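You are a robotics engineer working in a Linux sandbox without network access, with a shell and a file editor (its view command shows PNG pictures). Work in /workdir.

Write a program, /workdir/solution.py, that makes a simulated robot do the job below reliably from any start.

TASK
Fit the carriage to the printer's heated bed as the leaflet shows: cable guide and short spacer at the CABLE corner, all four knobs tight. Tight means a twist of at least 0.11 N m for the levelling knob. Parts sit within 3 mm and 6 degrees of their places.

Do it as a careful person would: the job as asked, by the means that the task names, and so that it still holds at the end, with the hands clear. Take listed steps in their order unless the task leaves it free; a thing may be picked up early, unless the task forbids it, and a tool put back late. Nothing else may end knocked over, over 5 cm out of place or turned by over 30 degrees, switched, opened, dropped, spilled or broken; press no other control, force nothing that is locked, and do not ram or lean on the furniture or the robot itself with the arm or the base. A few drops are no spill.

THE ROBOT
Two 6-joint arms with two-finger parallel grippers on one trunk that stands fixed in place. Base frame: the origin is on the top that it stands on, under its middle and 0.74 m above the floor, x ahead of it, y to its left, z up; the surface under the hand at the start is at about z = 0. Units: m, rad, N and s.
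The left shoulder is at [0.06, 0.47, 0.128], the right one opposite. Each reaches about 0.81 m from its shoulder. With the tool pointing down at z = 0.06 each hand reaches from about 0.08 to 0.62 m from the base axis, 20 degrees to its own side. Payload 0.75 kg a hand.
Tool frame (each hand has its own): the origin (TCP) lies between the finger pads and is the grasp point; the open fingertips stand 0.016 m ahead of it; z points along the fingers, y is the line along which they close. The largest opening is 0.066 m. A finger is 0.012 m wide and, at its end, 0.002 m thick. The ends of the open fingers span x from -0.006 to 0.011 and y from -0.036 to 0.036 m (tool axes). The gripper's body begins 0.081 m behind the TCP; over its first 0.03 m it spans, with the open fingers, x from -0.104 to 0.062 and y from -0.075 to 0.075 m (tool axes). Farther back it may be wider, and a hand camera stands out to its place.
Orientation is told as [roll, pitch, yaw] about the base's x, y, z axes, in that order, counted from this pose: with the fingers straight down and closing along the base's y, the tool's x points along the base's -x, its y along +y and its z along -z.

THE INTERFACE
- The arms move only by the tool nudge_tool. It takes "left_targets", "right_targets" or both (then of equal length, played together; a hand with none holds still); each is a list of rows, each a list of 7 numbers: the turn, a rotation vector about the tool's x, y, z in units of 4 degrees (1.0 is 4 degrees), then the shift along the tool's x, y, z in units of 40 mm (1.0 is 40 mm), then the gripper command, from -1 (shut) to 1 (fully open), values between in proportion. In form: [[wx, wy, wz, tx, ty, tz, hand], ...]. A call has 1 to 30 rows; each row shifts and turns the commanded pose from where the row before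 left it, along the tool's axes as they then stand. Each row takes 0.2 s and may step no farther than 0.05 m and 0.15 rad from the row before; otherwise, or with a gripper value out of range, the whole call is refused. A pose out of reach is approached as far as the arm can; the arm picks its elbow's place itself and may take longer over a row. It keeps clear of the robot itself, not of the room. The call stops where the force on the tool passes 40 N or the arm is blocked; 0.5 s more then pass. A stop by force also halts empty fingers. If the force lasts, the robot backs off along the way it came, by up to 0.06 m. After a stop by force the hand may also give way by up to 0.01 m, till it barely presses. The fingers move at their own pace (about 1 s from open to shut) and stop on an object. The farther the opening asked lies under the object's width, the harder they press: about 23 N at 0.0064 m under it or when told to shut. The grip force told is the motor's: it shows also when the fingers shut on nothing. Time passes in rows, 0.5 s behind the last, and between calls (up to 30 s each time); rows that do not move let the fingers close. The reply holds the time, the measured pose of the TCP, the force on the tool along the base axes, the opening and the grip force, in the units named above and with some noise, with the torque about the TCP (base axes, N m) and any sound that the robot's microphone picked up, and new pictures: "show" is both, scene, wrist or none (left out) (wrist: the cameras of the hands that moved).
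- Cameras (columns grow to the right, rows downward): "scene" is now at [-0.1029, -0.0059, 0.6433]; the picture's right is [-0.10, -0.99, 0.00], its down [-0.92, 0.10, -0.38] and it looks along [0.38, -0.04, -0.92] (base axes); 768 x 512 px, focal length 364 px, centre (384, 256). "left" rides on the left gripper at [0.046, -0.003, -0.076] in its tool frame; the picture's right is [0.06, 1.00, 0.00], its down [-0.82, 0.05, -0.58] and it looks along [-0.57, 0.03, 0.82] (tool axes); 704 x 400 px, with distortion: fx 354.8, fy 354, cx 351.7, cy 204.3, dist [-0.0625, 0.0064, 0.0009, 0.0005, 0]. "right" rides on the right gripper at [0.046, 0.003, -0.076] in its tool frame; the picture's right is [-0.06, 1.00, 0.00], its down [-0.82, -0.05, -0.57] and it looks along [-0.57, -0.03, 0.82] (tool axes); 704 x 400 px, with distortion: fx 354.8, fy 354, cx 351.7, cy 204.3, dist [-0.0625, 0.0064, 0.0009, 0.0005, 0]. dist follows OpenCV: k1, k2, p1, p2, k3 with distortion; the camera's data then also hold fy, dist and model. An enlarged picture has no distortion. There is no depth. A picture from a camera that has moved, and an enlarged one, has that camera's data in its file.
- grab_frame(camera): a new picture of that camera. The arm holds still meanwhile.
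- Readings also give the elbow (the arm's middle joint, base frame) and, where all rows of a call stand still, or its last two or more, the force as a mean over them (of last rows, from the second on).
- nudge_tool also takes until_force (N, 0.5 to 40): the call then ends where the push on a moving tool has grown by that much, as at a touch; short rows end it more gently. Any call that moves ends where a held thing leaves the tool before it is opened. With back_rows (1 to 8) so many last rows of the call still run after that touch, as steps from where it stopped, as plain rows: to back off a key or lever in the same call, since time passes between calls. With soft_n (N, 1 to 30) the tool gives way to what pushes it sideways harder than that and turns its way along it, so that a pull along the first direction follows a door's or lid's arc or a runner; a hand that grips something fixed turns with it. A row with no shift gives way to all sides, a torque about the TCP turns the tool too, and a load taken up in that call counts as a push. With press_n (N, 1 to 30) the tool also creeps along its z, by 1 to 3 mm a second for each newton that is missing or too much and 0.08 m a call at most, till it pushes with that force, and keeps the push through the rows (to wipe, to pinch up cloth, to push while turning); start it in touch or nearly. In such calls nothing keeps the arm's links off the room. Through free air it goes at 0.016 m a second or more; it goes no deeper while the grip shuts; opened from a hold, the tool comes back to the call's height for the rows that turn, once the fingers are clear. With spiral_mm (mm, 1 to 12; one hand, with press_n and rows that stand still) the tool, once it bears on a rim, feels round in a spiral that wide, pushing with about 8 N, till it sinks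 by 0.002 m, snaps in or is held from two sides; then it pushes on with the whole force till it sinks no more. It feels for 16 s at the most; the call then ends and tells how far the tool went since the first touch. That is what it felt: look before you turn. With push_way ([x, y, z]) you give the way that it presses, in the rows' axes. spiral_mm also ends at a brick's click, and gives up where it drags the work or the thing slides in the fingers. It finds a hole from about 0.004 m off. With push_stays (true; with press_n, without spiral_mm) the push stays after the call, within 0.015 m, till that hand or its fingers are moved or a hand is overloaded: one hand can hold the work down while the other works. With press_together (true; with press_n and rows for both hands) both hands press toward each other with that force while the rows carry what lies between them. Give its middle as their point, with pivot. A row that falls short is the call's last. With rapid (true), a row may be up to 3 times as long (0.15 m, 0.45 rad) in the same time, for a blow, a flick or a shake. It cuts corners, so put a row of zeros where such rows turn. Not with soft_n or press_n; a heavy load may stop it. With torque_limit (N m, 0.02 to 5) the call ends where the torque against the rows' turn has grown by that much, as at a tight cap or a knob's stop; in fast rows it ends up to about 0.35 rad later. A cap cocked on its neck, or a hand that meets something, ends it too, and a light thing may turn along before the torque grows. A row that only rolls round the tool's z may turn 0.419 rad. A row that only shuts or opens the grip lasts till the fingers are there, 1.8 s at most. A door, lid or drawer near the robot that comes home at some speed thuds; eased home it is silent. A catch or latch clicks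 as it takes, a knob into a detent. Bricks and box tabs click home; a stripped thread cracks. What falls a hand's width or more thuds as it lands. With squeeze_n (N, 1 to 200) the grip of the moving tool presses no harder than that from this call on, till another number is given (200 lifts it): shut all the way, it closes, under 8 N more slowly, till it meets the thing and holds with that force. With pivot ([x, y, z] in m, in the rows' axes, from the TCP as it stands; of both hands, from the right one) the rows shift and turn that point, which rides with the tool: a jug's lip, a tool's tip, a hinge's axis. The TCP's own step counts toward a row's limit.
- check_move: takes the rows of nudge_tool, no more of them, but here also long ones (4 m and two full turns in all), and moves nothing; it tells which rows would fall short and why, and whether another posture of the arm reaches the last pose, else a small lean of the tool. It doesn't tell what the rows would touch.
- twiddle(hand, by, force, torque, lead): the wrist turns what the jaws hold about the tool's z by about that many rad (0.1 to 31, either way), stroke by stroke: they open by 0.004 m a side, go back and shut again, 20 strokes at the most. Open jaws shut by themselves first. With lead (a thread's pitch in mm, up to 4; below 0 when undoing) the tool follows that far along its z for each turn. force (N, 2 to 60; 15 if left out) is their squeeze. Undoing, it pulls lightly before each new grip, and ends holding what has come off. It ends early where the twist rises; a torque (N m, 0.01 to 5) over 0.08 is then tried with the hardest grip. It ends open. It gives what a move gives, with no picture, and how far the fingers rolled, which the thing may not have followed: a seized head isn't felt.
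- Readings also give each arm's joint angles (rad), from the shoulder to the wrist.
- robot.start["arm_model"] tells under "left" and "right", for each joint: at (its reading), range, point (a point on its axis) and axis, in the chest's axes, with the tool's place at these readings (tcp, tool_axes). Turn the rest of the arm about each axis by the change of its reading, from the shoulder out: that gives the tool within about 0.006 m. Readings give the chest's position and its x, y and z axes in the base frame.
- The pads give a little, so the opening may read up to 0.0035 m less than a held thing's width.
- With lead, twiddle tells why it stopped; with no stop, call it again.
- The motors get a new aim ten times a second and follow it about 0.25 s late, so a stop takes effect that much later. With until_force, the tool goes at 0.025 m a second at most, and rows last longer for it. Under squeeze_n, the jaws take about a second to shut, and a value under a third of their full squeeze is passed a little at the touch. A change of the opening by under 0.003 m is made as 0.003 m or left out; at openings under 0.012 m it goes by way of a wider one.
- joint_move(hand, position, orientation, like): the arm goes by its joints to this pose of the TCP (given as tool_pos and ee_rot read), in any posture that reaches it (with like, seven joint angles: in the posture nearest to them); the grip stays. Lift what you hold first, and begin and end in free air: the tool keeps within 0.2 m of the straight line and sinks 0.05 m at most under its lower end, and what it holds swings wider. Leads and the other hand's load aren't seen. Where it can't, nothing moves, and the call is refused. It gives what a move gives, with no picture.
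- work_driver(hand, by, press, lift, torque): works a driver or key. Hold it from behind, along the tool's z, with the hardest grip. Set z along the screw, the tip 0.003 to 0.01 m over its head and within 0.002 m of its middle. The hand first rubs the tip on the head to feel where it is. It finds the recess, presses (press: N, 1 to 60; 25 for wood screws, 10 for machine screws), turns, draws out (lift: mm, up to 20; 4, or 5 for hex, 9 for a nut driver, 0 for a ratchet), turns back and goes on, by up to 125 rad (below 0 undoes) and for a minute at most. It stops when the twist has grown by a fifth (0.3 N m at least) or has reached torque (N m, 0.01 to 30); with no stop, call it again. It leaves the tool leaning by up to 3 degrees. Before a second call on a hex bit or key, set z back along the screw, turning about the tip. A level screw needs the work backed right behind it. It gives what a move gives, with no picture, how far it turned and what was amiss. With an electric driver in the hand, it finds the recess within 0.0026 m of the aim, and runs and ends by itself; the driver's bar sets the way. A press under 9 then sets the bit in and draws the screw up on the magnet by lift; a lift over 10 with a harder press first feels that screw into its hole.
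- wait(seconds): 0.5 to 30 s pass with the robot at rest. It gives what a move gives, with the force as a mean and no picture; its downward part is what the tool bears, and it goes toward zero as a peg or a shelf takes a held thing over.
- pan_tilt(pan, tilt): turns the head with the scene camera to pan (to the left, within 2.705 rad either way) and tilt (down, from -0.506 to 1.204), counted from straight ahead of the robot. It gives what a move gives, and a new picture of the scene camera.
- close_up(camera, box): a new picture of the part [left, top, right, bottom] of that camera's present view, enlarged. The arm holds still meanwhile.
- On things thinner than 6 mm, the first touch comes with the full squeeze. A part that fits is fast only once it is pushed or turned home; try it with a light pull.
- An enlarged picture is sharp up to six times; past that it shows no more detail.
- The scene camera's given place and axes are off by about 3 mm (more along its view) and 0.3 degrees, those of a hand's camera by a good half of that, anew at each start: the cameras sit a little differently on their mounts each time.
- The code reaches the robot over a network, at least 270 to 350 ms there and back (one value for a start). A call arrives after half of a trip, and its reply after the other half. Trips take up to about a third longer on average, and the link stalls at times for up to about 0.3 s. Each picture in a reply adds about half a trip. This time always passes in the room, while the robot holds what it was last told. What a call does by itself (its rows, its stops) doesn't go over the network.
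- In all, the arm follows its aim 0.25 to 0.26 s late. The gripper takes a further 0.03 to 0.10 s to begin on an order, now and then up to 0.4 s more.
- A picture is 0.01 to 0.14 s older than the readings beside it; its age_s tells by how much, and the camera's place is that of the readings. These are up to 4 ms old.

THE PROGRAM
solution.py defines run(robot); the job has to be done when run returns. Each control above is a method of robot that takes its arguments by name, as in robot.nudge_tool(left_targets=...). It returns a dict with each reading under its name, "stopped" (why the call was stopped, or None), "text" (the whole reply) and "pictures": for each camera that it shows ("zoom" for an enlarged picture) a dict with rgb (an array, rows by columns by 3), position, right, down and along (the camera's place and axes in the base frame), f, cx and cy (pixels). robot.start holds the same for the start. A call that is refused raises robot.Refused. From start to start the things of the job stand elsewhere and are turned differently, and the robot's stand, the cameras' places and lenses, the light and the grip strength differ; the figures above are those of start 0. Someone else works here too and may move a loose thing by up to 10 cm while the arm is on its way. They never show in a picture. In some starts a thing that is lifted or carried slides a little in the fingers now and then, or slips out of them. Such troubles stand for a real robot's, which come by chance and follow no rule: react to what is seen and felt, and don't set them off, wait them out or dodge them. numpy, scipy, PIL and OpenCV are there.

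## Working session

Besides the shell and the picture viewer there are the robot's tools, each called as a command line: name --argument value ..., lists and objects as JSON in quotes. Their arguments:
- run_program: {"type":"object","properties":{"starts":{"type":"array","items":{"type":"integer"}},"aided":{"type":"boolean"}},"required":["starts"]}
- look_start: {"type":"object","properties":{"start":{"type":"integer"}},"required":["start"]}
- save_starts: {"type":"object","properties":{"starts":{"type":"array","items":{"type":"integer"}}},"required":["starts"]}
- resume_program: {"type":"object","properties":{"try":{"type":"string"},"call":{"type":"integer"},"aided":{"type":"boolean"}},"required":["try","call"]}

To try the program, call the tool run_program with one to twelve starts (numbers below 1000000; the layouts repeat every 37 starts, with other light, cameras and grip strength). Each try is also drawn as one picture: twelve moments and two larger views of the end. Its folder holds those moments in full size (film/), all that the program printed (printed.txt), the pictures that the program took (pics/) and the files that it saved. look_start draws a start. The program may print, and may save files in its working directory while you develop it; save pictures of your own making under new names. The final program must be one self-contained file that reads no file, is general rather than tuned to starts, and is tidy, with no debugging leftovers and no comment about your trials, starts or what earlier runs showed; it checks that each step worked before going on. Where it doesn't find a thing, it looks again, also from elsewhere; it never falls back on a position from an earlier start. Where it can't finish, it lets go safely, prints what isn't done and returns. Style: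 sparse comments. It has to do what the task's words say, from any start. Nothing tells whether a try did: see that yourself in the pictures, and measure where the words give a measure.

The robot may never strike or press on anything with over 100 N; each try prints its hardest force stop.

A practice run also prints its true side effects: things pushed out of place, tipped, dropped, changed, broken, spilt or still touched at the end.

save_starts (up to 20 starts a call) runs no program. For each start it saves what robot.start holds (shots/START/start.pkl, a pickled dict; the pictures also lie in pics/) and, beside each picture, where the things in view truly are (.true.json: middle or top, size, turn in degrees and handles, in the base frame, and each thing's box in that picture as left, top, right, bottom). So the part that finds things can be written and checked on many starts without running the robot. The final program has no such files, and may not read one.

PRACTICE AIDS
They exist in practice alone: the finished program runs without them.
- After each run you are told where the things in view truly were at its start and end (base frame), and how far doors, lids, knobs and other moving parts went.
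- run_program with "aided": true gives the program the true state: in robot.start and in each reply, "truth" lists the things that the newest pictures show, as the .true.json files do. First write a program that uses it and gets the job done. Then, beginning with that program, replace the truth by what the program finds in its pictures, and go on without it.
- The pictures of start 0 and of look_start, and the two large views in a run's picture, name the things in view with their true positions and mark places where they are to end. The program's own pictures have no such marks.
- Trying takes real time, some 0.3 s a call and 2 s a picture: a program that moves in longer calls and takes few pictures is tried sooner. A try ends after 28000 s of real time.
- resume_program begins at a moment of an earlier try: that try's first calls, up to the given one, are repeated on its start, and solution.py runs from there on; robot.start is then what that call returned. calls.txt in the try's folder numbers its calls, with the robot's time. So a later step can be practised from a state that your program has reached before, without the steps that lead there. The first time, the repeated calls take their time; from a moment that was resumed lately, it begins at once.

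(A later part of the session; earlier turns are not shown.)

```bash
cd /workdir && cat src/g_job.py
```

```text
# ---------------------------------------------------------------- the job

STEPS = ([(GUIDE, SCREWS[0] + EZ * BED_TOP), (SHORT, SCREWS[0] + EZ * 0.008)]
         + [(LONG, screw + EZ * BED_TOP) for screw in SCREWS[1:]] + [(CARRIAGE, EZ * 0.022)]
         + [(KNOB, SCREWS[k] + EZ * 0.031) for k in (0, 2, 3, 1)])
LEEWAY = {GUIDE: 0.0035, SHORT: 0.012, LONG: 0.012, CARRIAGE: 0.0035, KNOB: 0.0025}  # how far above its place a part may be let go
KNOB_SEAT = 0.026
RUN_DOWN = 38  # rad from the tip of a screw to the seat
TIGHT = 0.21  # N m as read; the wrist's own friction takes up to 0.06 of it
TILES = [(0.22, 0.28), (0.04, 0.27), (0.25, 0.0), (0.25, -0.27), (0.4, 0.35), (0.2, 0.5), (0.03, -0.1)]
LOOKOUTS = [(0.22, 0.25, 0), (0.22, 0.2, 1.6), (0.25, 0.05, 0), (0.3, 0.42, -1.2), (0.2, 0.2, 2.8)]  # x, y and yaw inward
RELAYS = [(0, 0), (0.04, 0), (-0.04, 0), (0, 0.04), (0, -0.04), (0.073, 0), (-0.073, 0), (0.01, 0.078), (0, -0.078)]
TABLE_RELAYS = [np.array([x, y, 0]) for x in (0.15, 0.19, 0.23) for y in (-0.05, 0, 0.05)]
EASY_REACH, FULL_REACH = 0.56, 0.572
LEANS, STEEPEST = (0, 0.3, -0.3, 0.55, -0.55), 0.62


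def grips(kind, leans):
    """Ways to hold a part, as its pose in the tool's axes."""
    tip = np.array([0 if kind is KNOB else 0.003, 0, TIP])
    for yaw in (np.pi / 2, -np.pi / 2) if kind.period else np.arange(18) * np.pi / 9:
        for lean in leans:
            R = turn(EY * lean) @ DOWN @ turn(EZ * yaw)
            yield pose(tip - R @ kind.grip, R)


def side_grips(kind, T):
    """Ways to hold a part that has fallen over; the more the hand leans over one of its ends, the better it can stand it up."""
    level = unit(np.cross(EZ, T[:3, 2]))
    for y in level, -level:
        for lean in STEEPEST * np.array([1, -1, 0.7, -0.7, 0]):
            R = np.c_[np.cross(y, -EZ), y, -EZ] @ turn(EY * lean)
            yield inv(pose(kind.middle(T) - R @ [0.003, 0, TIP - 0.003], R)) @ T


def standoff(kind, held):
    """The shift along the tool's z that brings the fingertips clear of the part."""
    near = at(held, kind.shape.hull)
    return near[abs(near[:, 0]) < 0.023, 2].min() - TIP - 0.006


def lean_of(held):
    return angle(held[:3, 2], -EZ)


def seats(kind, place):
    """The poses in which a part may sit at a place."""
    step = kind.period or np.pi / 12
    return [pose(place, turn(EZ * yaw)) for yaw in np.arange(0, 2 * np.pi - 0.01, step)]


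def clamped(kind, held):
    """The pose that a part takes when the fingers close on it."""
    if kind in SPACERS and held[2, 2] > 0:
        held = held @ pose(2 * kind.shape.middle, turn(EX * np.pi))
    R = held[:3, :3]
    across = R[:, 0] * np.sign(R[1, 0]) if kind.period else unit(EY - R[:, 2] * R[1, 2])
    R = swing(across, EY) @ R
    return pose(at(held, kind.grip) * [1, 0, 1] - R @ kind.grip, R)


def tipped(kind, held, seat):
    """The seat, tipped as far as it takes for the hand not to lean too steeply; let go, the part rights itself."""
    T = seat @ pose(axes=turn(unit(np.cross(held[2, :3], -EZ)) * max(lean_of(held) - STEEPEST, 0)))
    return above(T, kind.bottom(seat) - kind.bottom(T))


def probe(misses):
    """How far off a screw's middle to aim after so many misses."""
    return turn(EZ * 2.4 * misses) @ EX * (0, 0, 1.2, 1.2, 1.2, 1.2, 1.2, 0, 2, 2, 2, 2, 2)[misses % 13] * MM


def cheapest(options):
    return min(options, key=itemgetter(0))


class Job:
    def __init__(self, robot):
        self.robot, self.room = robot, Room()
        self.arms = [Arm(robot, side, self.room) for side in ("left", "right")]
        self.scene = self.bed = None
        self.fitted = []  # kind and pose in the bed's axes
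        self.loose = []  # kind and pose in the base frame
        self.missed = []  # the same for each attempt at taking a part that failed
        self.misses, self.mishaps, self.chance = 0, 0, np.random.default_rng(0)
        self.slack = False  # whether the last knob is still to be tightened
        self.turned = 0  # and how far it has been turned

    def on_bed(self, bed):
        return [(kind, bed @ T) for kind, T in self.fitted]

    def distance(self, arm, place):
        return arm.distance(self.bed @ pose(place))

    def take_turn(self, arm):
        for other in self.arms:
            if other is not arm:
                other.park()

    # ---- finding things

    def overview(self):
        for arm in self.arms:
            arm.park()
        self.scene = View(self.robot.pan_tilt(pan=0.0, tilt=1.15)["pictures"]["scene"])

    def zoom(self, place, span):
        point = at(inv(self.scene.pose), [*place[:2], 0])
        return View(close_up(self.robot, "scene", self.scene, point, span)["pictures"]["zoom"])

    def find_bed(self):
        _, rough = seek(table_map(self.scene, cool, BED_TOP), BED.corners, None, np.radians(np.arange(0, 90, 3)), 70)
        view = self.zoom(rough[:3, 3], 230)
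        guesses = [rough @ pose(axes=turn(EZ * k * np.pi / 2)) for k in range(4)]
        if self.fitted:
            guesses = [max(guesses, key=lambda T: T[:3, 0] @ self.bed[:3, 0])]
        fits = [fit_bed(view, T, 0.012, (0.006, 0.02), T[:3, 3], self.fitted) for T in inv(view.pose) @ guesses]
        T, agreed = max(fits, key=lambda fit: fit[1].sum())
        note(f"bed {twist_of(view.pose @ T)} {agreed}", 1)  #D
        if agreed[:2].sum() < 0.9 or agreed.sum() < (1.7 if self.fitted else 2.4):
            raise Trouble("the bed is not seen")
        self.bed = pose([*view.ground(view.pixel(at(T, EZ * BED_TOP)), BED_TOP)[:2], 0], turn(EZ * heading(view.pose @ T)))

    def views(self, kind):
        """Ever more pictures of the table, first from the head and then from the hands."""
        self.overview()
        yield self.zoom(seek_carriage(self.scene)[:2, 3], 230) if kind is CARRIAGE else self.zoom(TILES[0], 330)
        yield self.zoom(self.bed[:2, 3], 230)
        for place in TILES[1:]:
            yield self.zoom(place, 330)
        for arm in self.arms:
            self.take_turn(arm)
            for x, y, yaw in LOOKOUTS:
                with suppress(Trouble):
                    arm.travel(pose((x, y * arm.outward, 0.18), turn(-EZ * yaw * arm.outward) @ DOWN), 0.12)
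                    yield arm.look()

    def vacant(self, kind, place):
        """Whether a new part of this kind could lie there."""
        foot = place[None] * [1, 1, 0]
        if self.room.leaflet_gap(foot) < 0 or self.room.post_gap(foot) < 0.02:
            return False
        if abs(place[1]) > 0.6 or min(arm.distance(pose(place)) for arm in self.arms) > 0.66:
            return False
        if kind is SHORT and any(k is CARRIAGE and k.shape.distance(at(inv(levelled(T)), foot + EZ * T[2, 3])) < 0.003
                                 for k, T in self.loose):
            return False
        return all(norm((place - kind.middle(T))[:2]) > 0.02 for k, T in self.loose + self.on_bed(self.bed) if k is kind)

    def find_parts(self, view, kind, keen=False):
        """Notes the parts of a kind that the picture surely shows; returns the other finds with their merits."""
        finds = []
        for guesses in sightings(view, kind, self.bed if keen else None):
            place = kind.middle(guesses[0])
            if self.vacant(kind, place):
                T, merit = identify(view, kind, guesses, 0.008 if kind is CARRIAGE else 0.006)
                note(f"{kind.name} at {place} {merit:.2f}", 1)  #D
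                if merit > 0.55:
                    finds.append((merit, at_height(view, kind, T, place[2])))
        finds.sort(key=lambda find: -find[0])
        for merit, T in finds[:1 if kind is CARRIAGE else None]:
            if merit > kind.sure and self.vacant(kind, kind.middle(T)):
                self.loose.append((kind, T))
        return finds

    def take_stock(self):
        self.loose, wanted = [], [kind for kind, _ in STEPS[len(self.fitted):]]
        if CARRIAGE in wanted:
            self.find_parts(self.zoom(seek_carriage(self.scene)[:2, 3], 230), CARRIAGE)
        for view in self.zoom(self.bed[:2, 3], 230), self.zoom(TILES[0], 330):
            for kind in GUIDE, SHORT, LONG, KNOB:
                if kind in wanted:
                    self.find_parts(view, kind)

    def failures(self, kind, T):
        return sum(k is kind and norm((k.middle(T) - k.middle(other))[:2]) < 0.015 for k, other in self.missed)

    def find(self, kind):
        """Where a loose part of this kind lies: a sure one that has not failed twice, else the likeliest."""
        views = self.views(kind)
        finds = [(1, T) for k, T in self.loose if k is kind]
        while not (sure := [T for k, T in self.loose if k is kind and self.failures(k, T) < 2]):
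            view = next(views, None)
            if view is None:
                break
            finds += self.find_parts(view, kind, keen=True)
        if not sure and not finds:
            raise Trouble(f"no {kind.name} is seen")
        found = max([(1, T) for T in sure] or finds, key=lambda find: find[0] - 0.15 * self.failures(kind, find[1]))[1]
        self.loose = [(k, T) for k, T in self.loose if T is not found]
        return found

    # ---- looking closely

    def calibrate(self, arm):
        """Finds where the camera sits on the hand, and the bias of the arm's joints from views of the bed."""
        for other in self.arms:
            other.park()
        arm.mount, agreed = fit_mount(View(self.robot.grab_frame(camera=arm.side)["pictures"][arm.side]), arm.mount)
        note(f"mount {agreed:.2f} {arm.mount[:3, 3]}", 1)  #D
        outward = unit((self.bed[:3, 3] - arm.shoulder) * [1, 1, 0])
        samples, looks = np.random.default_rng(0).normal(size=(300, 6)) * SLACK, []

        def errors(x):
            bed = nudged(self.bed, [*x[6:8], 0, 0, 0, x[8]])
            misses = [twist_of(inv(bed @ tool) @ arm.chain(q + x[:6])[0]) / np.repeat([0.001, 0.004], 3) for q, tool in looks]
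            return np.r_[np.ravel(misses), x[:6] / SLACK, x[6:] / [0.004, 0.004, 0.01]]

        for spin, height in [(0, 0.14), (1.4, 0.11), (-1.4, 0.11), (0.6, 0.16), (-0.6, 0.16), (0, 0.1)]:
            facing = turn(EZ * spin) @ outward
            place = self.bed[:3, 3] - 0.055 * facing + EZ * height
            place -= outward * max(0, arm.distance(pose(place)) - 0.52)
            arm.travel(pose(place, turn(EZ * np.arctan2(facing[1], facing[0])) @ DOWN), 0.11)
            view = arm.look()
            guesses = [inv(arm.tool(arm.q + off * (0.3 if looks else 1)) @ arm.mount) @ self.bed for off in samples]
            guesses.sort(key=lambda T: -rim_contrast(view, T))
            T, agreed = max((fit_bed(view, T, 0.015, (0.01, 0.06), at(inv(arm.mount), -0.03 * EZ)) for T in guesses[:4]),
                            key=lambda fit: fit[1].sum())
            note_view(view, "cal", bed=T)  #D
            if min(agreed[:3]) > 0.65:
                looks.append((arm.q, inv(arm.mount @ T)))
                found = least_squares(errors, np.r_[arm.bias, 0, 0, 0])
                note(f"cal {arm.side} {np.array(agreed)} bias {np.degrees(found.x[:6])} bed {found.x[6:] * 1e3} cost {found.cost:.1f}", 1)  #D
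                if found.cost > 80:
                    break
                arm.bias = found.x[:6]
            if len(looks) == 3:
                arm.calibrated = True
                return
        arm.bias = np.zeros(6)
        raise Trouble(f"the {arm.side} hand does not see the bed where the head saw it")

    def sight_bed(self, arm, afresh=False):
        """Brings the pose of the bed up to date, if the picture bears it out; returns how well it is seen."""
        view = arm.look()
        if arm.kind:
            view.hide(inv(arm.mount) @ arm.held, arm.kind.shape)
        near = at(inv(self.bed), arm.tool()[:3, 3]) * [1, 1, 0]
        level = levelled(self.bed, near)
        guess = inv(view.pose) @ above(level, -level[2, 3]) if afresh else inv(view.pose) @ self.bed
        fits = [fit_bed(view, guess, reach, (reach * 0.7, 0.012), at(guess, near), self.fitted)
                for reach in ((0.003, 0.007, 0.014) if afresh else (0.002,))]
        T, agreed = max(fits, key=lambda fit: fit[1] @ [1, 1, 0.5, 0.5, 3])
        seen = agreed[4] > 0.62 or max(agreed[:2]) > 0.6 and (min(agreed[:2]) > 0.48 if afresh else agreed[2] > 0.55)
        note(f"   sight bed {afresh:d} {seen:d} {agreed} moved {(at(inv(self.bed) @ view.pose @ T, near) - near) * 1e3} {np.degrees(turn_of((inv(self.bed) @ view.pose @ T)[:3, :3]))}", 1)  #D
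        note_view(view, "bed", bed=T)  #D
        if seen:
            self.bed = view.pose @ T
        return seen * max(min(agreed[:2]), agreed[4] - 0.3)

    def locate_bed(self, arm, hover):
        """Finds the bed afresh from near a pose of the held part, where the part does not hide what matters."""
        step, best = 0.065 if arm.kind is CARRIAGE else 0.02, 0
        for ahead, rise in [(step, 0.03), (step, 0.06), (-0.03, 0.04), (-0.09, 0.03), (0.04, 0.04), (0, 0.1)]:
            tool = self.bed @ hover @ inv(arm.held)
            tool = arm.nearest(pose(EZ * rise - tool[:3, 0] * [1, 1, 0] * ahead) @ tool)
            if best < 0.4 and arm.reaches(tool):
                arm.travel(tool)
                arm.settle(tool, EZ * TIP, 0, tries=1)
                self.sight_held(arm)
                best = max(best, self.sight_bed(arm, afresh=True))
        if not best:
            raise Trouble("the bed is not where it was")

    def sight_held(self, arm):
        """Brings the pose of the part in the fingers up to date."""
        arm.check_load()
        kind = arm.kind
        view = arm.look(at(arm.held, kind.face.middle), 140 + 9000 * kind.shape.radius)
        T, agreed = fit_part(view, kind, inv(arm.mount) @ arm.held, 0.0015, (0.002, 0.015), tinted=False)
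        if agreed < 0.6:
            others = [fit_part(view, kind, inv(arm.mount) @ pose((x, 0, z)) @ arm.held, 0.004, (0.005, 0.15), tinted)
                      for x in (-0.003, 0.003) for z in (0, 0.004) for tinted in (True, False)]
            T, agreed = max(others + [(T, agreed + 0.1)], key=lambda fit: fit[1])
        note(f"   sight held {agreed:.2f} moved {(arm.mount @ T - arm.held)[:3, 3] * 1e3} {np.degrees(turn_of((arm.mount @ T @ inv(arm.held))[:3, :3]))} width {arm.width}", 1)  #D
        note_view(view, "held", part=(kind, T))  #D
        if agreed < 0.4:
            raise Trouble(f"the {kind.name} has shifted in the fingers")
        arm.held = arm.mount @ T

    def spot(self, arm, kind, T, doubt):
        """The pose of a part that lies within doubt of T, as the hand sees it."""
        middle = kind.middle(T)
        view = arm.look(at(inv(arm.tool()), middle), 200 + 6000 * (kind.shape.radius + doubt))
        found, merit = fit_part(view, kind, inv(view.pose) @ T, 0.003, (0.004, 0.1), tinted=False)
        found = view.pose @ found
        if doubt > 0.005 or merit < 0.6:
            places = [middle] + [place for place in blobs(view, kind) if norm(place - middle) < 0.03 and kind is not CARRIAGE]
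            if kind is SHORT:
< truncated lines 291-358 >
... cheapest((cost(held), held, arm) for held in grips(kind, leans))

    def plan(self, arms, taker, kind, T, place, patience):
        """The best way to take a part: its cost, the hold, the arm and whether it then goes straight to its place."""
        near = [arm for arm in arms if kind.period or arm is taker or self.distance(arm, place) < EASY_REACH]
        ways = [(np.inf, None, None, False)] + [(*self.best_grip(arm, kind, T, place), True) for arm in near]
        if kind is GUIDE:
            patience += min(self.best_seat(taker, kind, held, place)[0] + 6 * lean_of(held) for held in grips(kind, LEANS))
        if cheapest(ways)[0] > patience and kind is not CARRIAGE:
            ways += [(cost + patience, held, arm, False) for cost, held, arm in (self.best_grip(arm, kind, T) for arm in arms)]
        if cheapest(ways)[0] == np.inf:
            raise Trouble(f"the {kind.name} is out of reach")
        return cheapest(ways)

    # ---- moving things

    def inspect(self, arm, kind, T, held, doubt):
        """Takes a first look at a part from the hand that is to hold it."""
        self.take_turn(arm)
        arm.travel(arm.nearest(T @ inv(held) @ pose((0.012, 0, standoff(kind, held) - 0.03))))
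        arm.grip(FULL_OPENING)
        return self.spot(arm, kind, T, doubt)

    def embrace(self, arm, kind, T, held):
        """Brings the open fingers round a part; returns its pose."""
        clear = standoff(kind, held)
        arm.travel(arm.nearest(T @ inv(held) @ pose((0, 0, clear - 0.012))), 0.06)
        arm.grip(kind.width + 0.018)
        for _ in range(4):
            arm.settle(T @ inv(held) @ pose((0, 0, clear)), EZ * TIP, 0.0012)
            T, before = self.spot(arm, kind, T, 0.003), T
            if norm(kind.middle(T) - kind.middle(before)) > 0.008 or angle(T[:3, 2], before[:3, 2]) > 0.25:
                raise Trouble(f"the {kind.name} does not keep still")
            miss = at(inv(arm.tool()) @ T, kind.grip) - at(held, kind.grip)
            note(f"   pick miss {miss * 1e3}", 1)  #D
            if abs(miss[0]) < 0.0014 and abs(miss[1]) < 0.0025:
                break
        if norm(miss[:2]) > 0.006 or arm.slide(arm.tool()[:3, 2] * miss[2], 0.004) > 0.0055:
            raise Trouble(f"the fingers don't get round the {kind.name}")
        return T

    def pick(self, arm, kind, T, held):
        T = self.embrace(arm, kind, T, held)
        arm.grip(0)
        arm.kind, arm.held, arm.source = kind, clamped(kind, inv(arm.tool()) @ T), (arm.tool(), kind.bottom(T))
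        note(f"   gripped {arm.width} held {at(arm.held, kind.grip) * 1e3} tilt {np.degrees(tilt(arm.held @ pose(axes=DOWN))):.1f}", 1)  #D
        arm.check_load()
        arm.shift(EZ * 0.03)
        self.sight_held(arm)

    def let_go(self, arm, play):
        arm.grip(arm.kind.width + play)
        arm.kind = arm.held = None
        arm.shift(EZ * (0.074 - arm.tool()[2, 3]), 0.004)
        arm.grip(FULL_OPENING)

    def set_down(self, arm, T):
        """Sets the held part down at T."""
        arm.travel(arm.nearest(above(T, 0.03) @ inv(arm.held)))
        arm.check_load()
        arm.settle(above(T, 0.008) @ inv(arm.held), arm.held[:3, 3], 0.002)
        arm.slide(-EZ * ((arm.tool() @ arm.held)[2, 3] - T[2, 3] + 0.002), 0.002)
        self.let_go(arm, 0.016)

    def put_back(self, arm):
        tool, level = arm.source
        self.set_down(arm, above(tool @ arm.held, max(level - arm.kind.bottom(tool @ arm.held), 0)))

    def rest(self, arm, taker, place):
        """A free spot on or by the bed for the held part, from which the taker can bring it to its place."""
        kind, options = arm.kind, [(np.inf, None)]
        things = [(FITTINGS, np.eye(4))] + [(k.shape, T) for k, T in self.fitted + [(k, inv(self.bed) @ T) for k, T in self.loose]]
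        spots = [np.array([x, y, BED_TOP]) for x, y in RELAYS]
        spots += [spot for spot in at(inv(self.bed), TABLE_RELAYS) if abs(spot).max() > 0.14 and bare(self.scene, at(self.bed, spot))]
        for spot in spots * (kind is not CARRIAGE):
            cost, seat = self.best_seat(arm, kind, arm.held, spot - EZ * kind.shape.hull[:, 2].min())
            if (cost < np.inf and arm.reaches(self.bed @ above(tipped(kind, arm.held, seat), 0.05) @ inv(arm.held))
                    and all(shape.distance(at(inv(T) @ seat, kind.shape.hull)).min() > 0.003 for shape, T in things)):
                options.append((cost + self.best_grip(taker, kind, self.bed @ seat, place)[0], seat))
        note(f"  rest {cheapest(options)[0]:.2f} of {len(spots)} {None if cheapest(options)[1] is None else cheapest(options)[1][:3, 3]}", 1)  #D
        return cheapest(options)[1]

    def relay(self, arm, taker, place):
        """Sets the held part down where the taker can get it; returns its pose."""
        seat = self.rest(arm, taker, place)
        if seat is None:
            self.put_back(arm)
            raise Trouble("there is no room to hand a part over")
        if abs(seat[:2, 3]).max() < 0.1:
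            self.locate_bed(arm, above(tipped(arm.kind, arm.held, seat), 0.04))
        self.set_down(arm, self.bed @ tipped(arm.kind, arm.held, seat))
        return self.bed @ seat

    def line_up(self, arm, hover, tolerance):
        """Brings the held part to a pose in the bed's axes; returns what is left of the way."""
        twist = 0.02 / (1 + 30 * arm.kind.shape.radius) if arm.kind.period else 0.1
        self.locate_bed(arm, hover)
        arm.travel(above(self.bed @ hover, 0.006) @ inv(arm.held), 0)
        for _ in range(4):
            arm.settle(self.bed @ hover @ inv(arm.held), arm.held[:3, 3], tolerance, twist)
            self.sight_held(arm)
            if arm.kind is not KNOB:
                self.sight_bed(arm)
            miss = twist_of(inv(hover) @ inv(self.bed) @ arm.tool() @ arm.held)
            note(f"   line up {_} miss {miss[:3] * 1e3} {np.degrees(miss[3:])}", 1)  #D
            if norm(miss[:2]) < tolerance * 1.3 and abs(miss[5]) < twist * 1.3:
                break
        return miss

    def insert(self, arm, place):
        """Lowers the held part onto its screw, or the carriage onto all four, and lets go of it."""
        kind = arm.kind
        cost, seat = self.best_seat(arm, kind, arm.held, place)
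        if cost == np.inf:
            raise Trouble(f"the {kind.name} can't be fitted as it is held")
        drop, upright = SCREW_TIP + 0.005 - place[2], arm.held[:3, 2]
        for _ in range(6):
            miss = self.line_up(arm, pose(EZ * drop + probe(self.misses)) @ seat, 0.0007)
            top = arm.tool()[2, 3]
            short = arm.slide(-self.bed[:3, 2] * (drop + miss[2]))
            note(f"  entry {kind.name} short {short * 1e3:.1f} at {twist_of(inv(seat) @ inv(self.bed) @ arm.tool() @ arm.held) * 1e3}", 1)  #D
            if short < LEEWAY[kind]:
                break
            self.misses += 1
            arm.shift(EZ * (top - arm.tool()[2, 3] + 0.008))
            self.sight_held(arm)
            if angle(arm.held[:3, 2], upright) > 0.2:
                raise Trouble(f"the {kind.name} has tipped in the fingers")
        else:
            raise Trouble(f"the {kind.name} does not go on")
        self.let_go(arm, 0.008)
        self.fitted.append((kind, seat))
        self.slack, self.turned, self.misses = kind is KNOB, 0, 0
        if not self.sits(arm):
            self.fitted.pop()
            self.slack = False
            raise Trouble(f"the {kind.name} does not sit in its place")

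    def fit(self, taker, kind, place):
        T, doubt = self.find(kind), 0.02
        for patience in 3, 6, 50:
            self.missed.append((kind, T))
            _, held, arm, _ = self.plan(self.arms, taker, kind, T, place, patience)
            T = self.inspect(arm, kind, T, held, doubt)
            _, held, arm, direct = self.plan([arm], taker, kind, T, place, patience)
            note(f" {kind.name} by {arm.side} cost {_:.2f} lean {lean_of(held):.2f} direct {direct}", 1)  #D
            self.pick(arm, kind, T, held)
            self.missed.pop()
            if direct and lean_of(arm.held) < STEEPEST + 0.1:
                return self.insert(arm, place)
            T, doubt = self.relay(arm, taker, place), 0.01
        raise Trouble(f"the {kind.name} can't be brought to its place")

    def draw_near(self, taker, place):
        """Slides the bed by its carriage until a place on it is in easy reach of the taker."""
        inward = (taker.shoulder - at(self.bed, place)) * [1, 1, 0]
        way = unit(unit(inward) - EX) * min(norm(inward) - EASY_REACH + 0.006, 0.035)
        T = dict(self.on_bed(self.bed))[CARRIAGE]
        _, held, arm = cheapest(self.best_grip(arm, CARRIAGE, T) for arm in self.arms)
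        self.embrace(arm, CARRIAGE, self.inspect(arm, CARRIAGE, T, held, 0.01), held)
        arm.grip(0)
        arm.shift(way, 0.002)
        arm.grip(CARRIAGE.width + 0.016)
        arm.shift(EZ * 0.045, 0.004)
        arm.grip(FULL_OPENING)
        self.survey()
        if self.distance(taker, place) > FULL_REACH:
            raise Trouble("the bed is still too far away")

    # ---- tightening

    def snug(self, arm, last):
        """Turns the gripped knob on in small steps; True once it keeps taking the full twist."""
        twists = [0, 0]
        while (last - arm.aim[5]) * arm.clockwise > 0.05 and (len(twists) < 5 or max(twists[-2:]) > 0.08):
            arm.roll(arm.aim[5] + 0.05 * arm.clockwise, rests=3)
            twists.append(arm.twist())
            note(f"    snug q6 {arm.q[5] * arm.clockwise:.3f} lead {(arm.aim - arm.q)[5] * arm.clockwise * 1e3:.0f} twist {twists[-1]:.3f} idle 0 F {arm.force}", 1)  #D
            if np.mean(twists[-3:]) > TIGHT or len(twists) > 13 and np.mean(twists[-6:]) > TIGHT - 0.03:
                return True
        return False

    def turn_knob(self, arm, T, held, first, last):
        """Turns the knob between the open fingers stroke by stroke; False if it strays from them before it is tight."""
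        for _ in range(int(1.4 * RUN_DOWN / abs(last - first)) + 1):
            arm.roll(first, rests=3)
            T = self.spot(arm, KNOB, T, 0.003)
            miss = at(inv(arm.tool()) @ T, KNOB.grip) - at(held, KNOB.grip)
            note(f"    stroke miss {miss * 1e3} turned {self.turned:.1f}", 1)  #D
            if not -0.002 < miss[0] < 0.004 or abs(miss[1]) > 0.004:
                return False
            if not -0.0025 < miss[2] < 0.003:
                arm.slide(arm.tool()[:3, 2] * miss[2], 0.002)
            arm.grip(0)
            if arm.width < KNOB.width - 0.005:
                raise Trouble("the knob is not in the fingers")
            arm.play([arm.aim] * 3)
            tight = not arm.roll(last, 0.2, torque_limit=0.09) and self.snug(arm, last)
            self.turned += abs(arm.q[5] - first)
            note(f"    rolled to {arm.q[5] * arm.clockwise:.2f} turned {self.turned:.1f} twist {arm.twist():.3f} w {arm.width} F {arm.force}", 1)  #D
            arm.grip(KNOB.width + 0.012)
            if tight:
                return True
        return False

    def tighten(self, arm):
        seat = self.fitted[-1][1]
        held, T = next(grips(KNOB, [0])), levelled(self.bed @ seat)
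        postures = (arm.solve(T @ yaw @ inv(held)) for yaw in seats(KNOB, (0, 0, 0)))
        q = next((q for q in postures if q is not None), None)
        first, last = (0, 0) if q is None else arm.stroke(q)
        if abs(last - first) < 0.7:
            raise Trouble("there is no room to turn the knob")
        T = T @ pose(axes=turn(EZ * (heading(arm.tool(np.r_[q[:5], first]) @ held) - heading(T))))
        note(f"tighten {arm.side} stroke {first:.1f} {last:.1f}", 1)  #D
        tight = False
        for _ in range(5):
            T = self.embrace(arm, KNOB, self.inspect(arm, KNOB, T, held, 0.008), held)
            tight, before = self.turn_knob(arm, T, held, first, last), tight
            arm.shift(EZ * 0.04, 0.004)
            arm.sync()
            if tight and (before or self.turned > 0.87 * RUN_DOWN):
                arm.grip(FULL_OPENING)
                self.fitted[-1], self.slack = (KNOB, above(seat, KNOB_SEAT - seat[2, 3])), False
                return
        raise Trouble("the knob does not get tight")

    # ---- the whole

    def survey(self):
        """Empties the hands and looks afresh at where things are."""
        for arm in self.arms:
            if not arm.kind and not arm.opening:
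                arm.grip(min(arm.width + 0.012, FULL_OPENING))
            arm.sync()
        self.overview()
        self.room.leaflet = seek_leaflet(self.scene)
        self.find_bed()
        self.take_stock()
        for arm in self.arms:
            if arm.kind:
                kind, seat = arm.kind, self.rest(arm, arm, None)
                if seat is None:
                    self.put_back(arm)
                else:
                    self.set_down(arm, self.bed @ tipped(kind, arm.held, seat))
                    self.loose.insert(0, (kind, self.bed @ seat))

    def advance(self):
        """Takes the next step."""
        for arm in self.arms[::-1]:
            if not arm.calibrated:
                return self.calibrate(arm)
        kind, place = STEPS[len(self.fitted) - self.slack]
        taker = min(self.arms, key=lambda arm: self.distance(arm, place))
        if kind is KNOB and self.distance(taker, place) > FULL_REACH:
            self.draw_near(taker, place)
        elif self.slack:
            self.tighten(taker)
        else:
            self.fit(taker, kind, place)

    def work(self):
        unsure = self.bed is None
        while self.mishaps < 12 and self.undone():
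            try:
                if unsure:
                    self.survey()
                self.advance()
                self.mishaps, unsure = 0, False
                save_state(self, f"{len(self.fitted)} {self.slack}")  #D
            except (Trouble, ValueError, cv2.error, self.robot.Refused) as trouble:
                note(f"TROUBLE {trouble}" + ("" if isinstance(trouble, Trouble) else traceback.format_exc()[-600:]), 1)  #D
                print(f"[{DEV['t']:.0f}]", end=" ")  #D
                print(f"Looking again: {trouble}.")
                self.mishaps, unsure = self.mishaps + 1, True

    def undone(self):
        return ["tighten the last knob fitted"] * self.slack + [f"fit a {kind.name}" for kind, _ in STEPS[len(self.fitted):]]

    def withdraw(self):
        for arm in self.arms:
            try:
                if arm.kind:
                    self.put_back(arm)
                arm.grip(max(arm.opening, min(arm.width + 0.012, FULL_OPENING)))
                arm.park()
            except (Trouble, self.robot.Refused) as trouble:
                print(f"The {arm.side} hand is not parked: {trouble}.")


def run(robot):
    job = Job(robot)
    job.work()
    job.withdraw()
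    print("Not done: " + ", ".join(job.undone()) + "." if job.undone() else "The carriage is fitted and all four knobs are tight.")
```

```bash
cd /workdir && sed -n 288,360p src/g_job.py
```

```text
        if doubt > 0.005 or merit < 0.6:
            places = [middle] + [place for place in blobs(view, kind) if norm(place - middle) < 0.03 and kind is not CARRIAGE]
            if kind is SHORT:
                places.append(kind.middle(scan(view, kind, T, 0.025)[0]))
            merit = 0
            for ways in [T[:3, :3]], attitudes(kind) * (kind is not CARRIAGE), fallen(kind):
                if merit < 0.9:
                    guesses = [guess for place in places for guess in lying_at(kind, place, ways)]
                    found, merit = max((found, merit), identify(view, kind, guesses, 0.012 if kind is CARRIAGE else 0.006), key=itemgetter(1))
            if merit < 0.62:
                note_view(view, f"lost{merit:.2f}")  #D
                raise Trouble(f"the {kind.name} is not where it was seen")
        if not kind.period:
            found = pose(found[:3, 3], swing(T[:3, 2], found[:3, 2]) @ T[:3, :3])
        note(f"   spot {kind.name} {merit:.2f} {found[:3, 3] * 1e3} tilt {np.degrees(tilt(found)):.1f} moved {(kind.middle(found) - middle) * 1e3}", 1)  #D
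        if tilt(found) < (0.2 if kind in SPACERS else 0.05) and kind is not GUIDE:
            level = inv(view.pose) @ levelled(found, kind.face.middle)
            found = view.pose @ fit_part(view, kind, level, 0.001, (0.004, 0.3 if kind.period else 0.003), tinted=False)[0]
            found = levelled(found, kind.face.middle)
        note_view(view, "spot", part=(kind, inv(view.pose) @ found))  #D
        return found

    def sits(self, arm):
        """Whether the last part is seen on its seat, from where the hand is or from farther off."""
        kind, seat = self.fitted[-1]
        for way in (0, 0, 0), (0.01, 0, -0.025), (-0.035, 0, 0):
            if any(way):
                arm.travel(arm.nearest(arm.tool() @ pose(way)))
            self.sight_bed(arm, afresh=True)
            view = arm.look(kind.middle(inv(arm.tool()) @ self.bed @ seat), 200 + 6000 * kind.shape.radius)
            T, agreed = fit_part(view, kind, inv(view.pose) @ self.bed @ seat, 0.003, (0.004, 0.03), tinted=False)
            off = twist_of(inv(self.bed @ seat) @ view.pose @ T)
            note(f"placed {kind.name} {agreed:.2f} off {off[:3] * 1e3} {np.degrees(off[3:])}", 1)  #D
            note_view(view, "placed", part=(kind, T))  #D
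            if agreed > 0.52 and norm(off[:2]) < 0.004 and -0.005 < off[2] < 0.007 and (not kind.period or abs(off[5]) < 0.09):
                return True
        return False

    # ---- choosing how to hold things

    def strain(self, arm, tool, opening, others):
        """What speaks against a pose of the hand; infinite where it won't do. After mishaps, chance varies the choice."""
        q = arm.solve(tool)
        gap = -1 if q is None else min(arm.gap(q), at(tool, HAND)[:, 2].min() - 0.015)
        if gap < 0.006:
            return np.inf
        points = at(tool, fingers(opening))
        things = [(kind.shape, T) for kind, T in others + self.on_bed(self.bed)] + [(FITTINGS, self.bed)]
        room = min(shape.distance(at(inv(T), points)).min() for shape, T in things)
        return (max(0, 0.03 - gap) * 100 + max(0, 0.008 - room) * 300 + max(0, 0.011 - points[:, 2].min()) * 100
                + max(0, abs(q[5]) - 2.5) * 3 + abs(q[5]) * 0.05 + max(0, 0.85 - q[2]) * 8 + max(0, 0.5 - q[4]) * 15
                + 0.4 * self.mishaps * self.chance.random())

    def best_seat(self, arm, kind, held, place):
        def cost(seat):
            diagonal = abs(unit(place * [1, 1, 0]) @ (seat @ inv(held))[:3, 0])
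            return self.strain(arm, self.bed @ tipped(kind, held, seat) @ inv(held), kind.width + 0.008, []) + 1 - diagonal

        return cheapest((cost(seat), seat) for seat in seats(kind, place))

    def best_grip(self, arm, kind, T, place=None):
        """The best way to take a part, if place is given one in which it can also be fitted there."""
        def cost(held):
            strain = self.strain(arm, T @ inv(held), kind.width + 0.018, self.loose) + 6 * lean_of(held)
            return strain + self.best_seat(arm, kind, held, place)[0] if kind.period and place is not None else strain

        if tilt(T) > 1:
            return cheapest((self.strain(arm, T @ inv(held), kind.width + 0.018, self.loose) + 6 - 10 * abs(held[2, 2]), held, arm)
                            for held in side_grips(kind, T))
        leans = (0,) if kind is KNOB and place is not None else LEANS
        return cheapest((cost(held), held, arm) for held in grips(kind, leans))

    def plan(self, arms, taker, kind, T, place, patience):
```

```bash
cd /workdir && cat src/e_arm.py
```

```text
# ---------------------------------------------------------------- the arms

JOINTS = [0, 1, 3, 4, 5, 6]
FULL_OPENING = 0.066
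CARRY = 0.09  # height of the TCP on the way
ROLL_LIMIT = 2.9
SLACK = np.radians([1.5, 1, 1.2, 4, 2.5, 4])  # how far the joints' readings may be off
SAG = np.array([0, -18, -12, 0, 8, 0]) * MM  # how far the aim must lead each joint against the arm's weight
DRAG = np.array([2, 20, 8, 4, 6, 3]) * MM  # and against its friction
HAND = np.array([[x, y, z] for z in (-70, -115) for x, y in [(-35, -75), (0, -76), (35, -75), (38, -38), (62, -12), (62, 12),
                 (38, 38), (35, 75), (0, 76), (-35, 75), (-38, 38), (-38, -38)]]
                + [[x, y, -85] for x in (-70, -104) for y in (-30, 0, 30)]) * MM


def fingers(opening):
    """Points on the last part of the fingers, in the tool's axes."""
    return np.array([[x, side * (opening / 2 / MM + y), z] for side in (1, -1) for x in (-3, 3, 9)
                     for y, z in [(0, 16), (2, 16), (4.5, 11), (7, 6), (10, -1), (13, -9), (22, -25)]]) * MM


class Room:
    """What the hands must keep off: the head's leaning pole, the arms' feet and the leaflet's stand."""

    def __init__(self):
        self.posts = [(np.array([0.025, 0.0]), np.array([-0.25, 0.0]), 0.04)]
        self.leaflet = None

    def post_gap(self, points):
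        return min(norm(points[:, :2] - foot - lean * points[:, 2:]).min() - radius for foot, lean, radius in self.posts)

    def leaflet_gap(self, points):
        if self.leaflet is None:
            return np.inf
        x, y, z = at(inv(self.leaflet), points).T
        return np.maximum(0.34 * z - 0.94 * x, abs(y) - 0.23).min()


class Arm:
    """One arm. Joint readings plus a bias give the true pose; the aim is what the motors were last told."""

    def __init__(self, robot, side, room):
        self.robot, self.side, self.room = robot, side, room
        model, chest = robot.start["arm_model"][side], np.array(robot.start["chest position"])
        self.home, self.limits = np.array(model["at"])[JOINTS], np.array(model["range"])[JOINTS]
        self.points, self.axes = np.array(model["point"])[JOINTS] + chest, unit(np.array(model["axis"])[JOINTS])
        self.rest = pose(model["tcp"] + chest, turn(turn_of(np.transpose(model["tool_axes"]))))
        self.limits[2, 0] = 0.2
        self.limits[5] = -ROLL_LIMIT, ROLL_LIMIT
        self.shoulder = self.points[1]
        self.outward = np.sign(self.shoulder[1])
        self.clockwise = np.sign(self.axes[5] @ self.rest[:3, 2])
        room.posts.append((self.shoulder[:2], np.zeros(2), 0.095))
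        self.bias, self.trim = np.zeros(6), np.zeros(6)
        self.read(robot.start)
        self.aim, self.opening, self.parked = self.q, FULL_OPENING, False
        self.lens = View(robot.start["pictures"][side])
        self.mount = inv(self.tool()) @ self.lens.pose
        self.calibrated, self.kind, self.held, self.source = False, None, None, None

    def chain(self, q):
        T, axes, points = np.eye(4), [], []
        for axis, point, change in zip(self.axes, self.points, q - self.home):
            axes.append(T[:3, :3] @ axis)
            points.append(at(T, point))
            R = cv2.Rodrigues(axis * change)[0]
            T = T @ pose(point - R @ point, R)
        T = T @ self.rest
        return T, np.c_[np.cross(axes, T[:3, 3] - points), axes].T

    def tool(self, q=None):
        return self.chain((self.q if q is None else q) + self.bias)[0]

    def distance(self, T):
        return norm(T[:2, 3] - self.shoulder[:2])

    def solve(self, T, q=None):
        """The joint readings at which the tool truly stands at T, or None."""
        if q is None:
            swivel = np.arctan2(*(T[:3, 3] - self.shoulder)[1::-1])
            roll = wrap(heading(T @ pose(axes=DOWN)) - swivel)
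            q = np.array([swivel * np.sign(self.axes[0, 2]), 0.3, 1.6, 0, 1.25, roll * np.sign(self.axes[5, 2])])
        for _ in range(15):
            now, J = self.chain(q + self.bias)
            error = np.r_[T[:3, 3] - now[:3, 3], cv2.Rodrigues(T[:3, :3] @ now[:3, :3].T)[0][:, 0]]
            if abs(error).max() < 2e-5:
                return q
            step = np.linalg.solve(J.T @ J + 1e-7 * np.eye(6), J.T @ error)
            q = np.clip(q + step / max(1, abs(step).max() / 0.5), *self.limits.T)
        return None

    def gap(self, q):
        """How near the hand comes to anything, truly or as the robot believes."""
        points = np.vstack([HAND, fingers(self.opening)[::7]])
        if self.held is not None:
            points = np.vstack([points, at(self.held, self.kind.shape.hull[::5])])
        true, believed = at(self.tool(q), points), at(self.chain(q)[0], HAND)
        return min(self.room.leaflet_gap(true), self.room.post_gap(np.vstack([true[:len(HAND)], believed])))

    def read(self, reply):
        self.reply, self.width = reply, reply[self.side + "_width"]
        self.q = np.array(reply[self.side + "_joint angles"])[JOINTS]
        self.refine(pose(reply[self.side + "_tool_pos"], Rotation.from_euler("xyz", reply[self.side + "_ee_rot"]).as_matrix() @ DOWN))
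        self.force = np.array(reply[self.side + "_contact_force"])  #D

    def refine(self, told):
        T, J = self.chain(self.q)
        finer = np.r_[told[:3, 3] - T[:3, 3], turn_of(told[:3, :3] @ T[:3, :3].T)]
        self.q = self.q + np.linalg.solve(J.T @ J + 1e-4 * np.eye(6), J.T @ finer)

    def sync(self):
        """Makes the aim known again, after a call that the robot ended by itself."""
        aim = self.q + SAG
        T = self.chain(aim)[0]
        with suppress(self.robot.Refused):
            self.read(self.robot.joint_move(hand=self.side, position=T[:3, 3].tolist(), like=np.insert(aim, 2, 0).tolist(),
                                            orientation=Rotation.from_matrix(T[:3, :3] @ DOWN).as_euler("xyz").tolist()))
            self.aim = aim

    def steps(self, start, goal):
        """The fewest turns and shifts of the tool, each fit for a row, that lead from one aim to another."""
        if np.allclose(goal[:5], start[:5], atol=1e-9, rtol=0):
            count = int(abs(goal - start)[5] / 0.4) + 1
            return [np.r_[np.zeros(5), (goal - start)[5] * self.clockwise / count]] * count
        for count in range(int(abs(goal - start).max() / 0.2) + 1, 200):
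            poses = [self.chain(q)[0] for q in np.linspace(start, goal, count + 1)]
            steps = np.array([twist_of(inv(a) @ b) for a, b in zip(poses, poses[1:])])
            if norm(steps[:, :3]).max() < 0.045 and norm(steps[:, 3:]).max() < 0.14:
                break
        return steps

    def play(self, path, **options):
        """Moves the aim through these joint angles; False if the robot stopped on the way."""
        grip = min(2 * self.opening / FULL_OPENING - 1, 1)
        rows = [np.r_[step[3:] / np.radians(4), step[:3] / 0.04, grip].tolist()
                for start, goal in zip([self.aim, *path], path) for step in self.steps(start, goal)]
        self.parked = False
        for first in range(0, len(rows), 30):
            self.read(self.robot.nudge_tool(**{self.side + "_targets": rows[first:first + 30]}, **options))
            if self.reply["stopped"] or first + 30 >= len(rows) and abs(path[-1] - self.q)[:5].max() > 0.09:
                note(f"   STOPPED {self.reply['stopped']} :: lead {(path[-1] - self.q) * 1e3}", 1)  #D
                self.aim = self.q
                if "torque_limit" not in options:
                    self.sync()
                return False
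        self.aim = path[-1] if path else self.aim
        note_reply(self)  #D
        return True

    def follow(self, path):
        return self.play([b + SAG + DRAG * np.clip((b - a) / 0.002, -1, 1) for a, b in zip(path, path[1:])])

    def grip(self, opening, **options):
        if opening != self.opening:
            self.opening = opening
            self.play([self.aim], **options)

    def line(self, T, start=None, step=0.015):
        """Joint angles along a straight way to T, as far as the arm reaches."""
        q = self.q if start is None else start
        origin = self.tool(q)
        way = twist_of(inv(origin) @ T)
        path = [q]
        for share in np.linspace(0, 1, int(np.ceil(max(norm(way[:3]) / step, norm(way[3:]) / 0.1) - 0.01)) + 1)[1:]:
            q = self.solve(nudged(origin, way * share), q)
            if q is None:
                break
            path.append(q)
        return path

    def raised(self, q, height):
        T = self.tool(q)
        return self.line(above(T, max(height - T[2, 3], 0)), q, 0.015)

    def sweep(self, stops):
        """An eased way through these joint angles, and how near it comes to anything."""
        path = []
        for a, b in zip(stops, stops[1:]):
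            length = max(norm(self.tool(a)[:3, 3] - self.tool(b)[:3, 3]) / 0.03, abs(b - a).max() / 0.11)
            s = np.linspace(0, 1, int(length) + 2)[1:]
            path += [a + (b - a) * share for share in s - 0.4 * np.sin(2 * np.pi * s) / (2 * np.pi)]
        path = [self.raised(q, min(self.tool(stops[0])[2, 3], self.tool(stops[-1])[2, 3]))[-1] for q in path]
        return path, min(self.gap(q) for q in path)

    def travel(self, T, height=CARRY):
        """Goes up, across and down to this pose."""
        goal = self.solve(T)
        if goal is None:
            raise Trouble(f"the {self.side} arm does not reach there")
        up, down = self.raised(self.q, height), self.raised(goal, height)[::-1]
        path, gap = self.sweep([up[-1], down[0]])
        if gap < min(0.025, self.gap(up[-1]), self.gap(down[0])) - 0.003:
            hub = self.solve(pose((0.22, 0.2 * self.outward, max(height, 0.11)), DOWN))
            detour = self.sweep([up[-1], np.r_[hub[:5], up[-1][5]], np.r_[hub[:5], down[0][5]], down[0]])
            note(f"   detour {gap:.3f} -> {detour[1]:.3f}", 1)  #D
            path = detour[0] if detour[1] > gap else path
        if min(map(self.gap, path + down)) < min(0, self.gap(up[-1])) - 0.004:
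            raise Trouble(f"the {self.side} arm has no clear way")
        if not self.follow(up + path + down[1:]):
            self.shift(EZ * 0.04)
            raise Trouble(f"the {self.side} arm is blocked on its way")

    def shift(self, way, step=0.005):
        return self.follow(self.line(pose(way) @ self.tool(), step=step))

    def park(self):
        if not self.parked:
            self.travel(pose((0.27, 0.48 * self.outward, 0.2), DOWN), 0.12)
            self.parked = True

    def check_load(self):
        if self.kind and self.width < self.kind.width - 0.007:
            name, self.kind, self.held = self.kind.name, None, None
            raise Trouble(f"the {name} is not in the fingers")

    def settle(self, T, point, tolerance, twist=0.03, tries=6):
        """Brings a point of the tool to its place over the table, always easing in from one side against the friction."""
        goal = self.solve(T, self.q)
        if goal is None:
            raise Trouble(f"the {self.side} arm does not reach there")
        sinking = np.linalg.solve(self.chain(goal + self.bias)[1], np.r_[-EZ, 0, 0, 0])
        away = np.array([0.02, 0.07, 0.03, 0.04, 0.03, 0.03])
        away[[2, 4]] *= np.where(sinking[[2, 4]] < 0, -1, 1)
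        for attempt in range(tries):
            aim = goal + SAG + DRAG * np.sign(away) + self.trim
            moved = self.play([aim - away * share for share in (0.6, 1, 1, 0.6, 0.35, 0.2, 0.1, 0.03, 0, 0)])
            miss = at(self.tool(), point) - at(T, point)
            if not moved or miss[2] > (0.006 if attempt > 1 else 0.012):
                self.trim = np.zeros(6)
                self.shift(EZ * 0.03)
                raise Trouble(f"something is under the {self.side} hand")
            self.check_load()
            spin = turn_of(self.tool()[:3, :3] @ T[:3, :3].T)
            note(f"   settle {attempt} miss {miss * 1e3} spin {np.degrees(spin)} dq {(goal - self.q) * 1e3} trim {self.trim * 1e3} sg {np.sign(away)}", 2)  #D
            self.trim = np.clip(self.trim + (goal - self.q) * (0.8 if attempt == 0 and norm(miss) > 0.003 else 0.45), -0.03, 0.03)
            if norm(miss[:2]) < tolerance and abs(miss[2]) < 0.002 and abs(spin[2]) < twist:
                break

    def slide(self, way, push=0.006):
        """Shifts the settled tool step by step until it trails by push; returns by how much it fell short."""
        origin, lead, length = self.tool(), self.aim - self.q, norm(way)
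        path, told, went = [self.q], 0, 0
        while length - went > 0.001 and told - went < push:
            told += min(length - went, 0.009, push + 0.004 - (told - went))
            path = self.line(pose(unit(way) * told) @ origin, path[-1], 0.003)
            moved = self.play([q + lead for q in path[1:] + path[-1:]])
            went = (self.tool()[:3, 3] - origin[:3, 3]) @ unit(way)
            note(f"   slide {length * 1e3:.1f} told {told * 1e3:.1f} went {(self.tool()[:3, 3] - origin[:3, 3]) * 1e3} F {self.force}", 2)  #D
            if not moved:
                break
        return length - went

    def reaches(self, T):
        q = self.solve(T)
        return q is not None and self.gap(q) > 0.008

    def nearest(self, T):
        """The pose, drawn toward the shoulder as far as the arm's length asks."""
        inward = unit((self.shoulder - T[:3, 3]) * [1, 1, 0])
        poses = (pose(inward * way) @ T for way in np.arange(0, 0.05, 0.006))
        return next((near for near in poses if self.solve(near) is not None), T)

    def stroke(self, q):
        """A clockwise roll of the wrist, three quarters of a turn if there is room, as its first and last angle."""
        rolls = np.linspace(-2.8, 2.8, 57) * self.clockwise
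        runs = [list(run) for free, run in groupby(rolls, lambda roll: self.gap(np.r_[q[:5], roll]) > 0.008) if free]
        widest = max(runs, key=len, default=[0])
        spare = max(len(widest) - 48, 0)
        return widest[spare // 2:][0], widest[spare // 2:][:48][-1]

    def roll(self, to, step=0.39, rests=0, **options):
        rolls = np.linspace(self.aim[5], to, int(abs(to - self.aim[5]) / step) + 2)
        return self.play([np.r_[self.aim[:5], roll] for roll in [*rolls[1:], *[to] * rests]], **options)

    def twist(self):
        """The torque that the tool meets against a clockwise roll."""
        return -np.dot(self.reply[self.side + "_moment"], self.chain(self.q)[0][:3, 2])

    def look(self, point=None, span=400):
        """A picture from the hand: whole, or so many pixels wide about a point in the tool's axes."""
        if point is None:
            reply = self.robot.grab_frame(camera=self.side)
        else:
            reply = close_up(self.robot, self.side, self.lens, at(inv(self.mount), point), span)
        view = View(next(iter(reply["pictures"].values())))
        view.pose = self.tool() @ self.mount
        hide_fingers(view, self.mount, self.width)
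        return view


def close_up(robot, camera, whole, point, span):
    size = np.minimum(whole.size * span / whole.size[0], whole.size)
    corner = np.clip(whole.pixel(point) - size / 2, 0, whole.size - size)
    return robot.close_up(camera=camera, box=[int(v) for v in (*corner, *(corner + size))])
```

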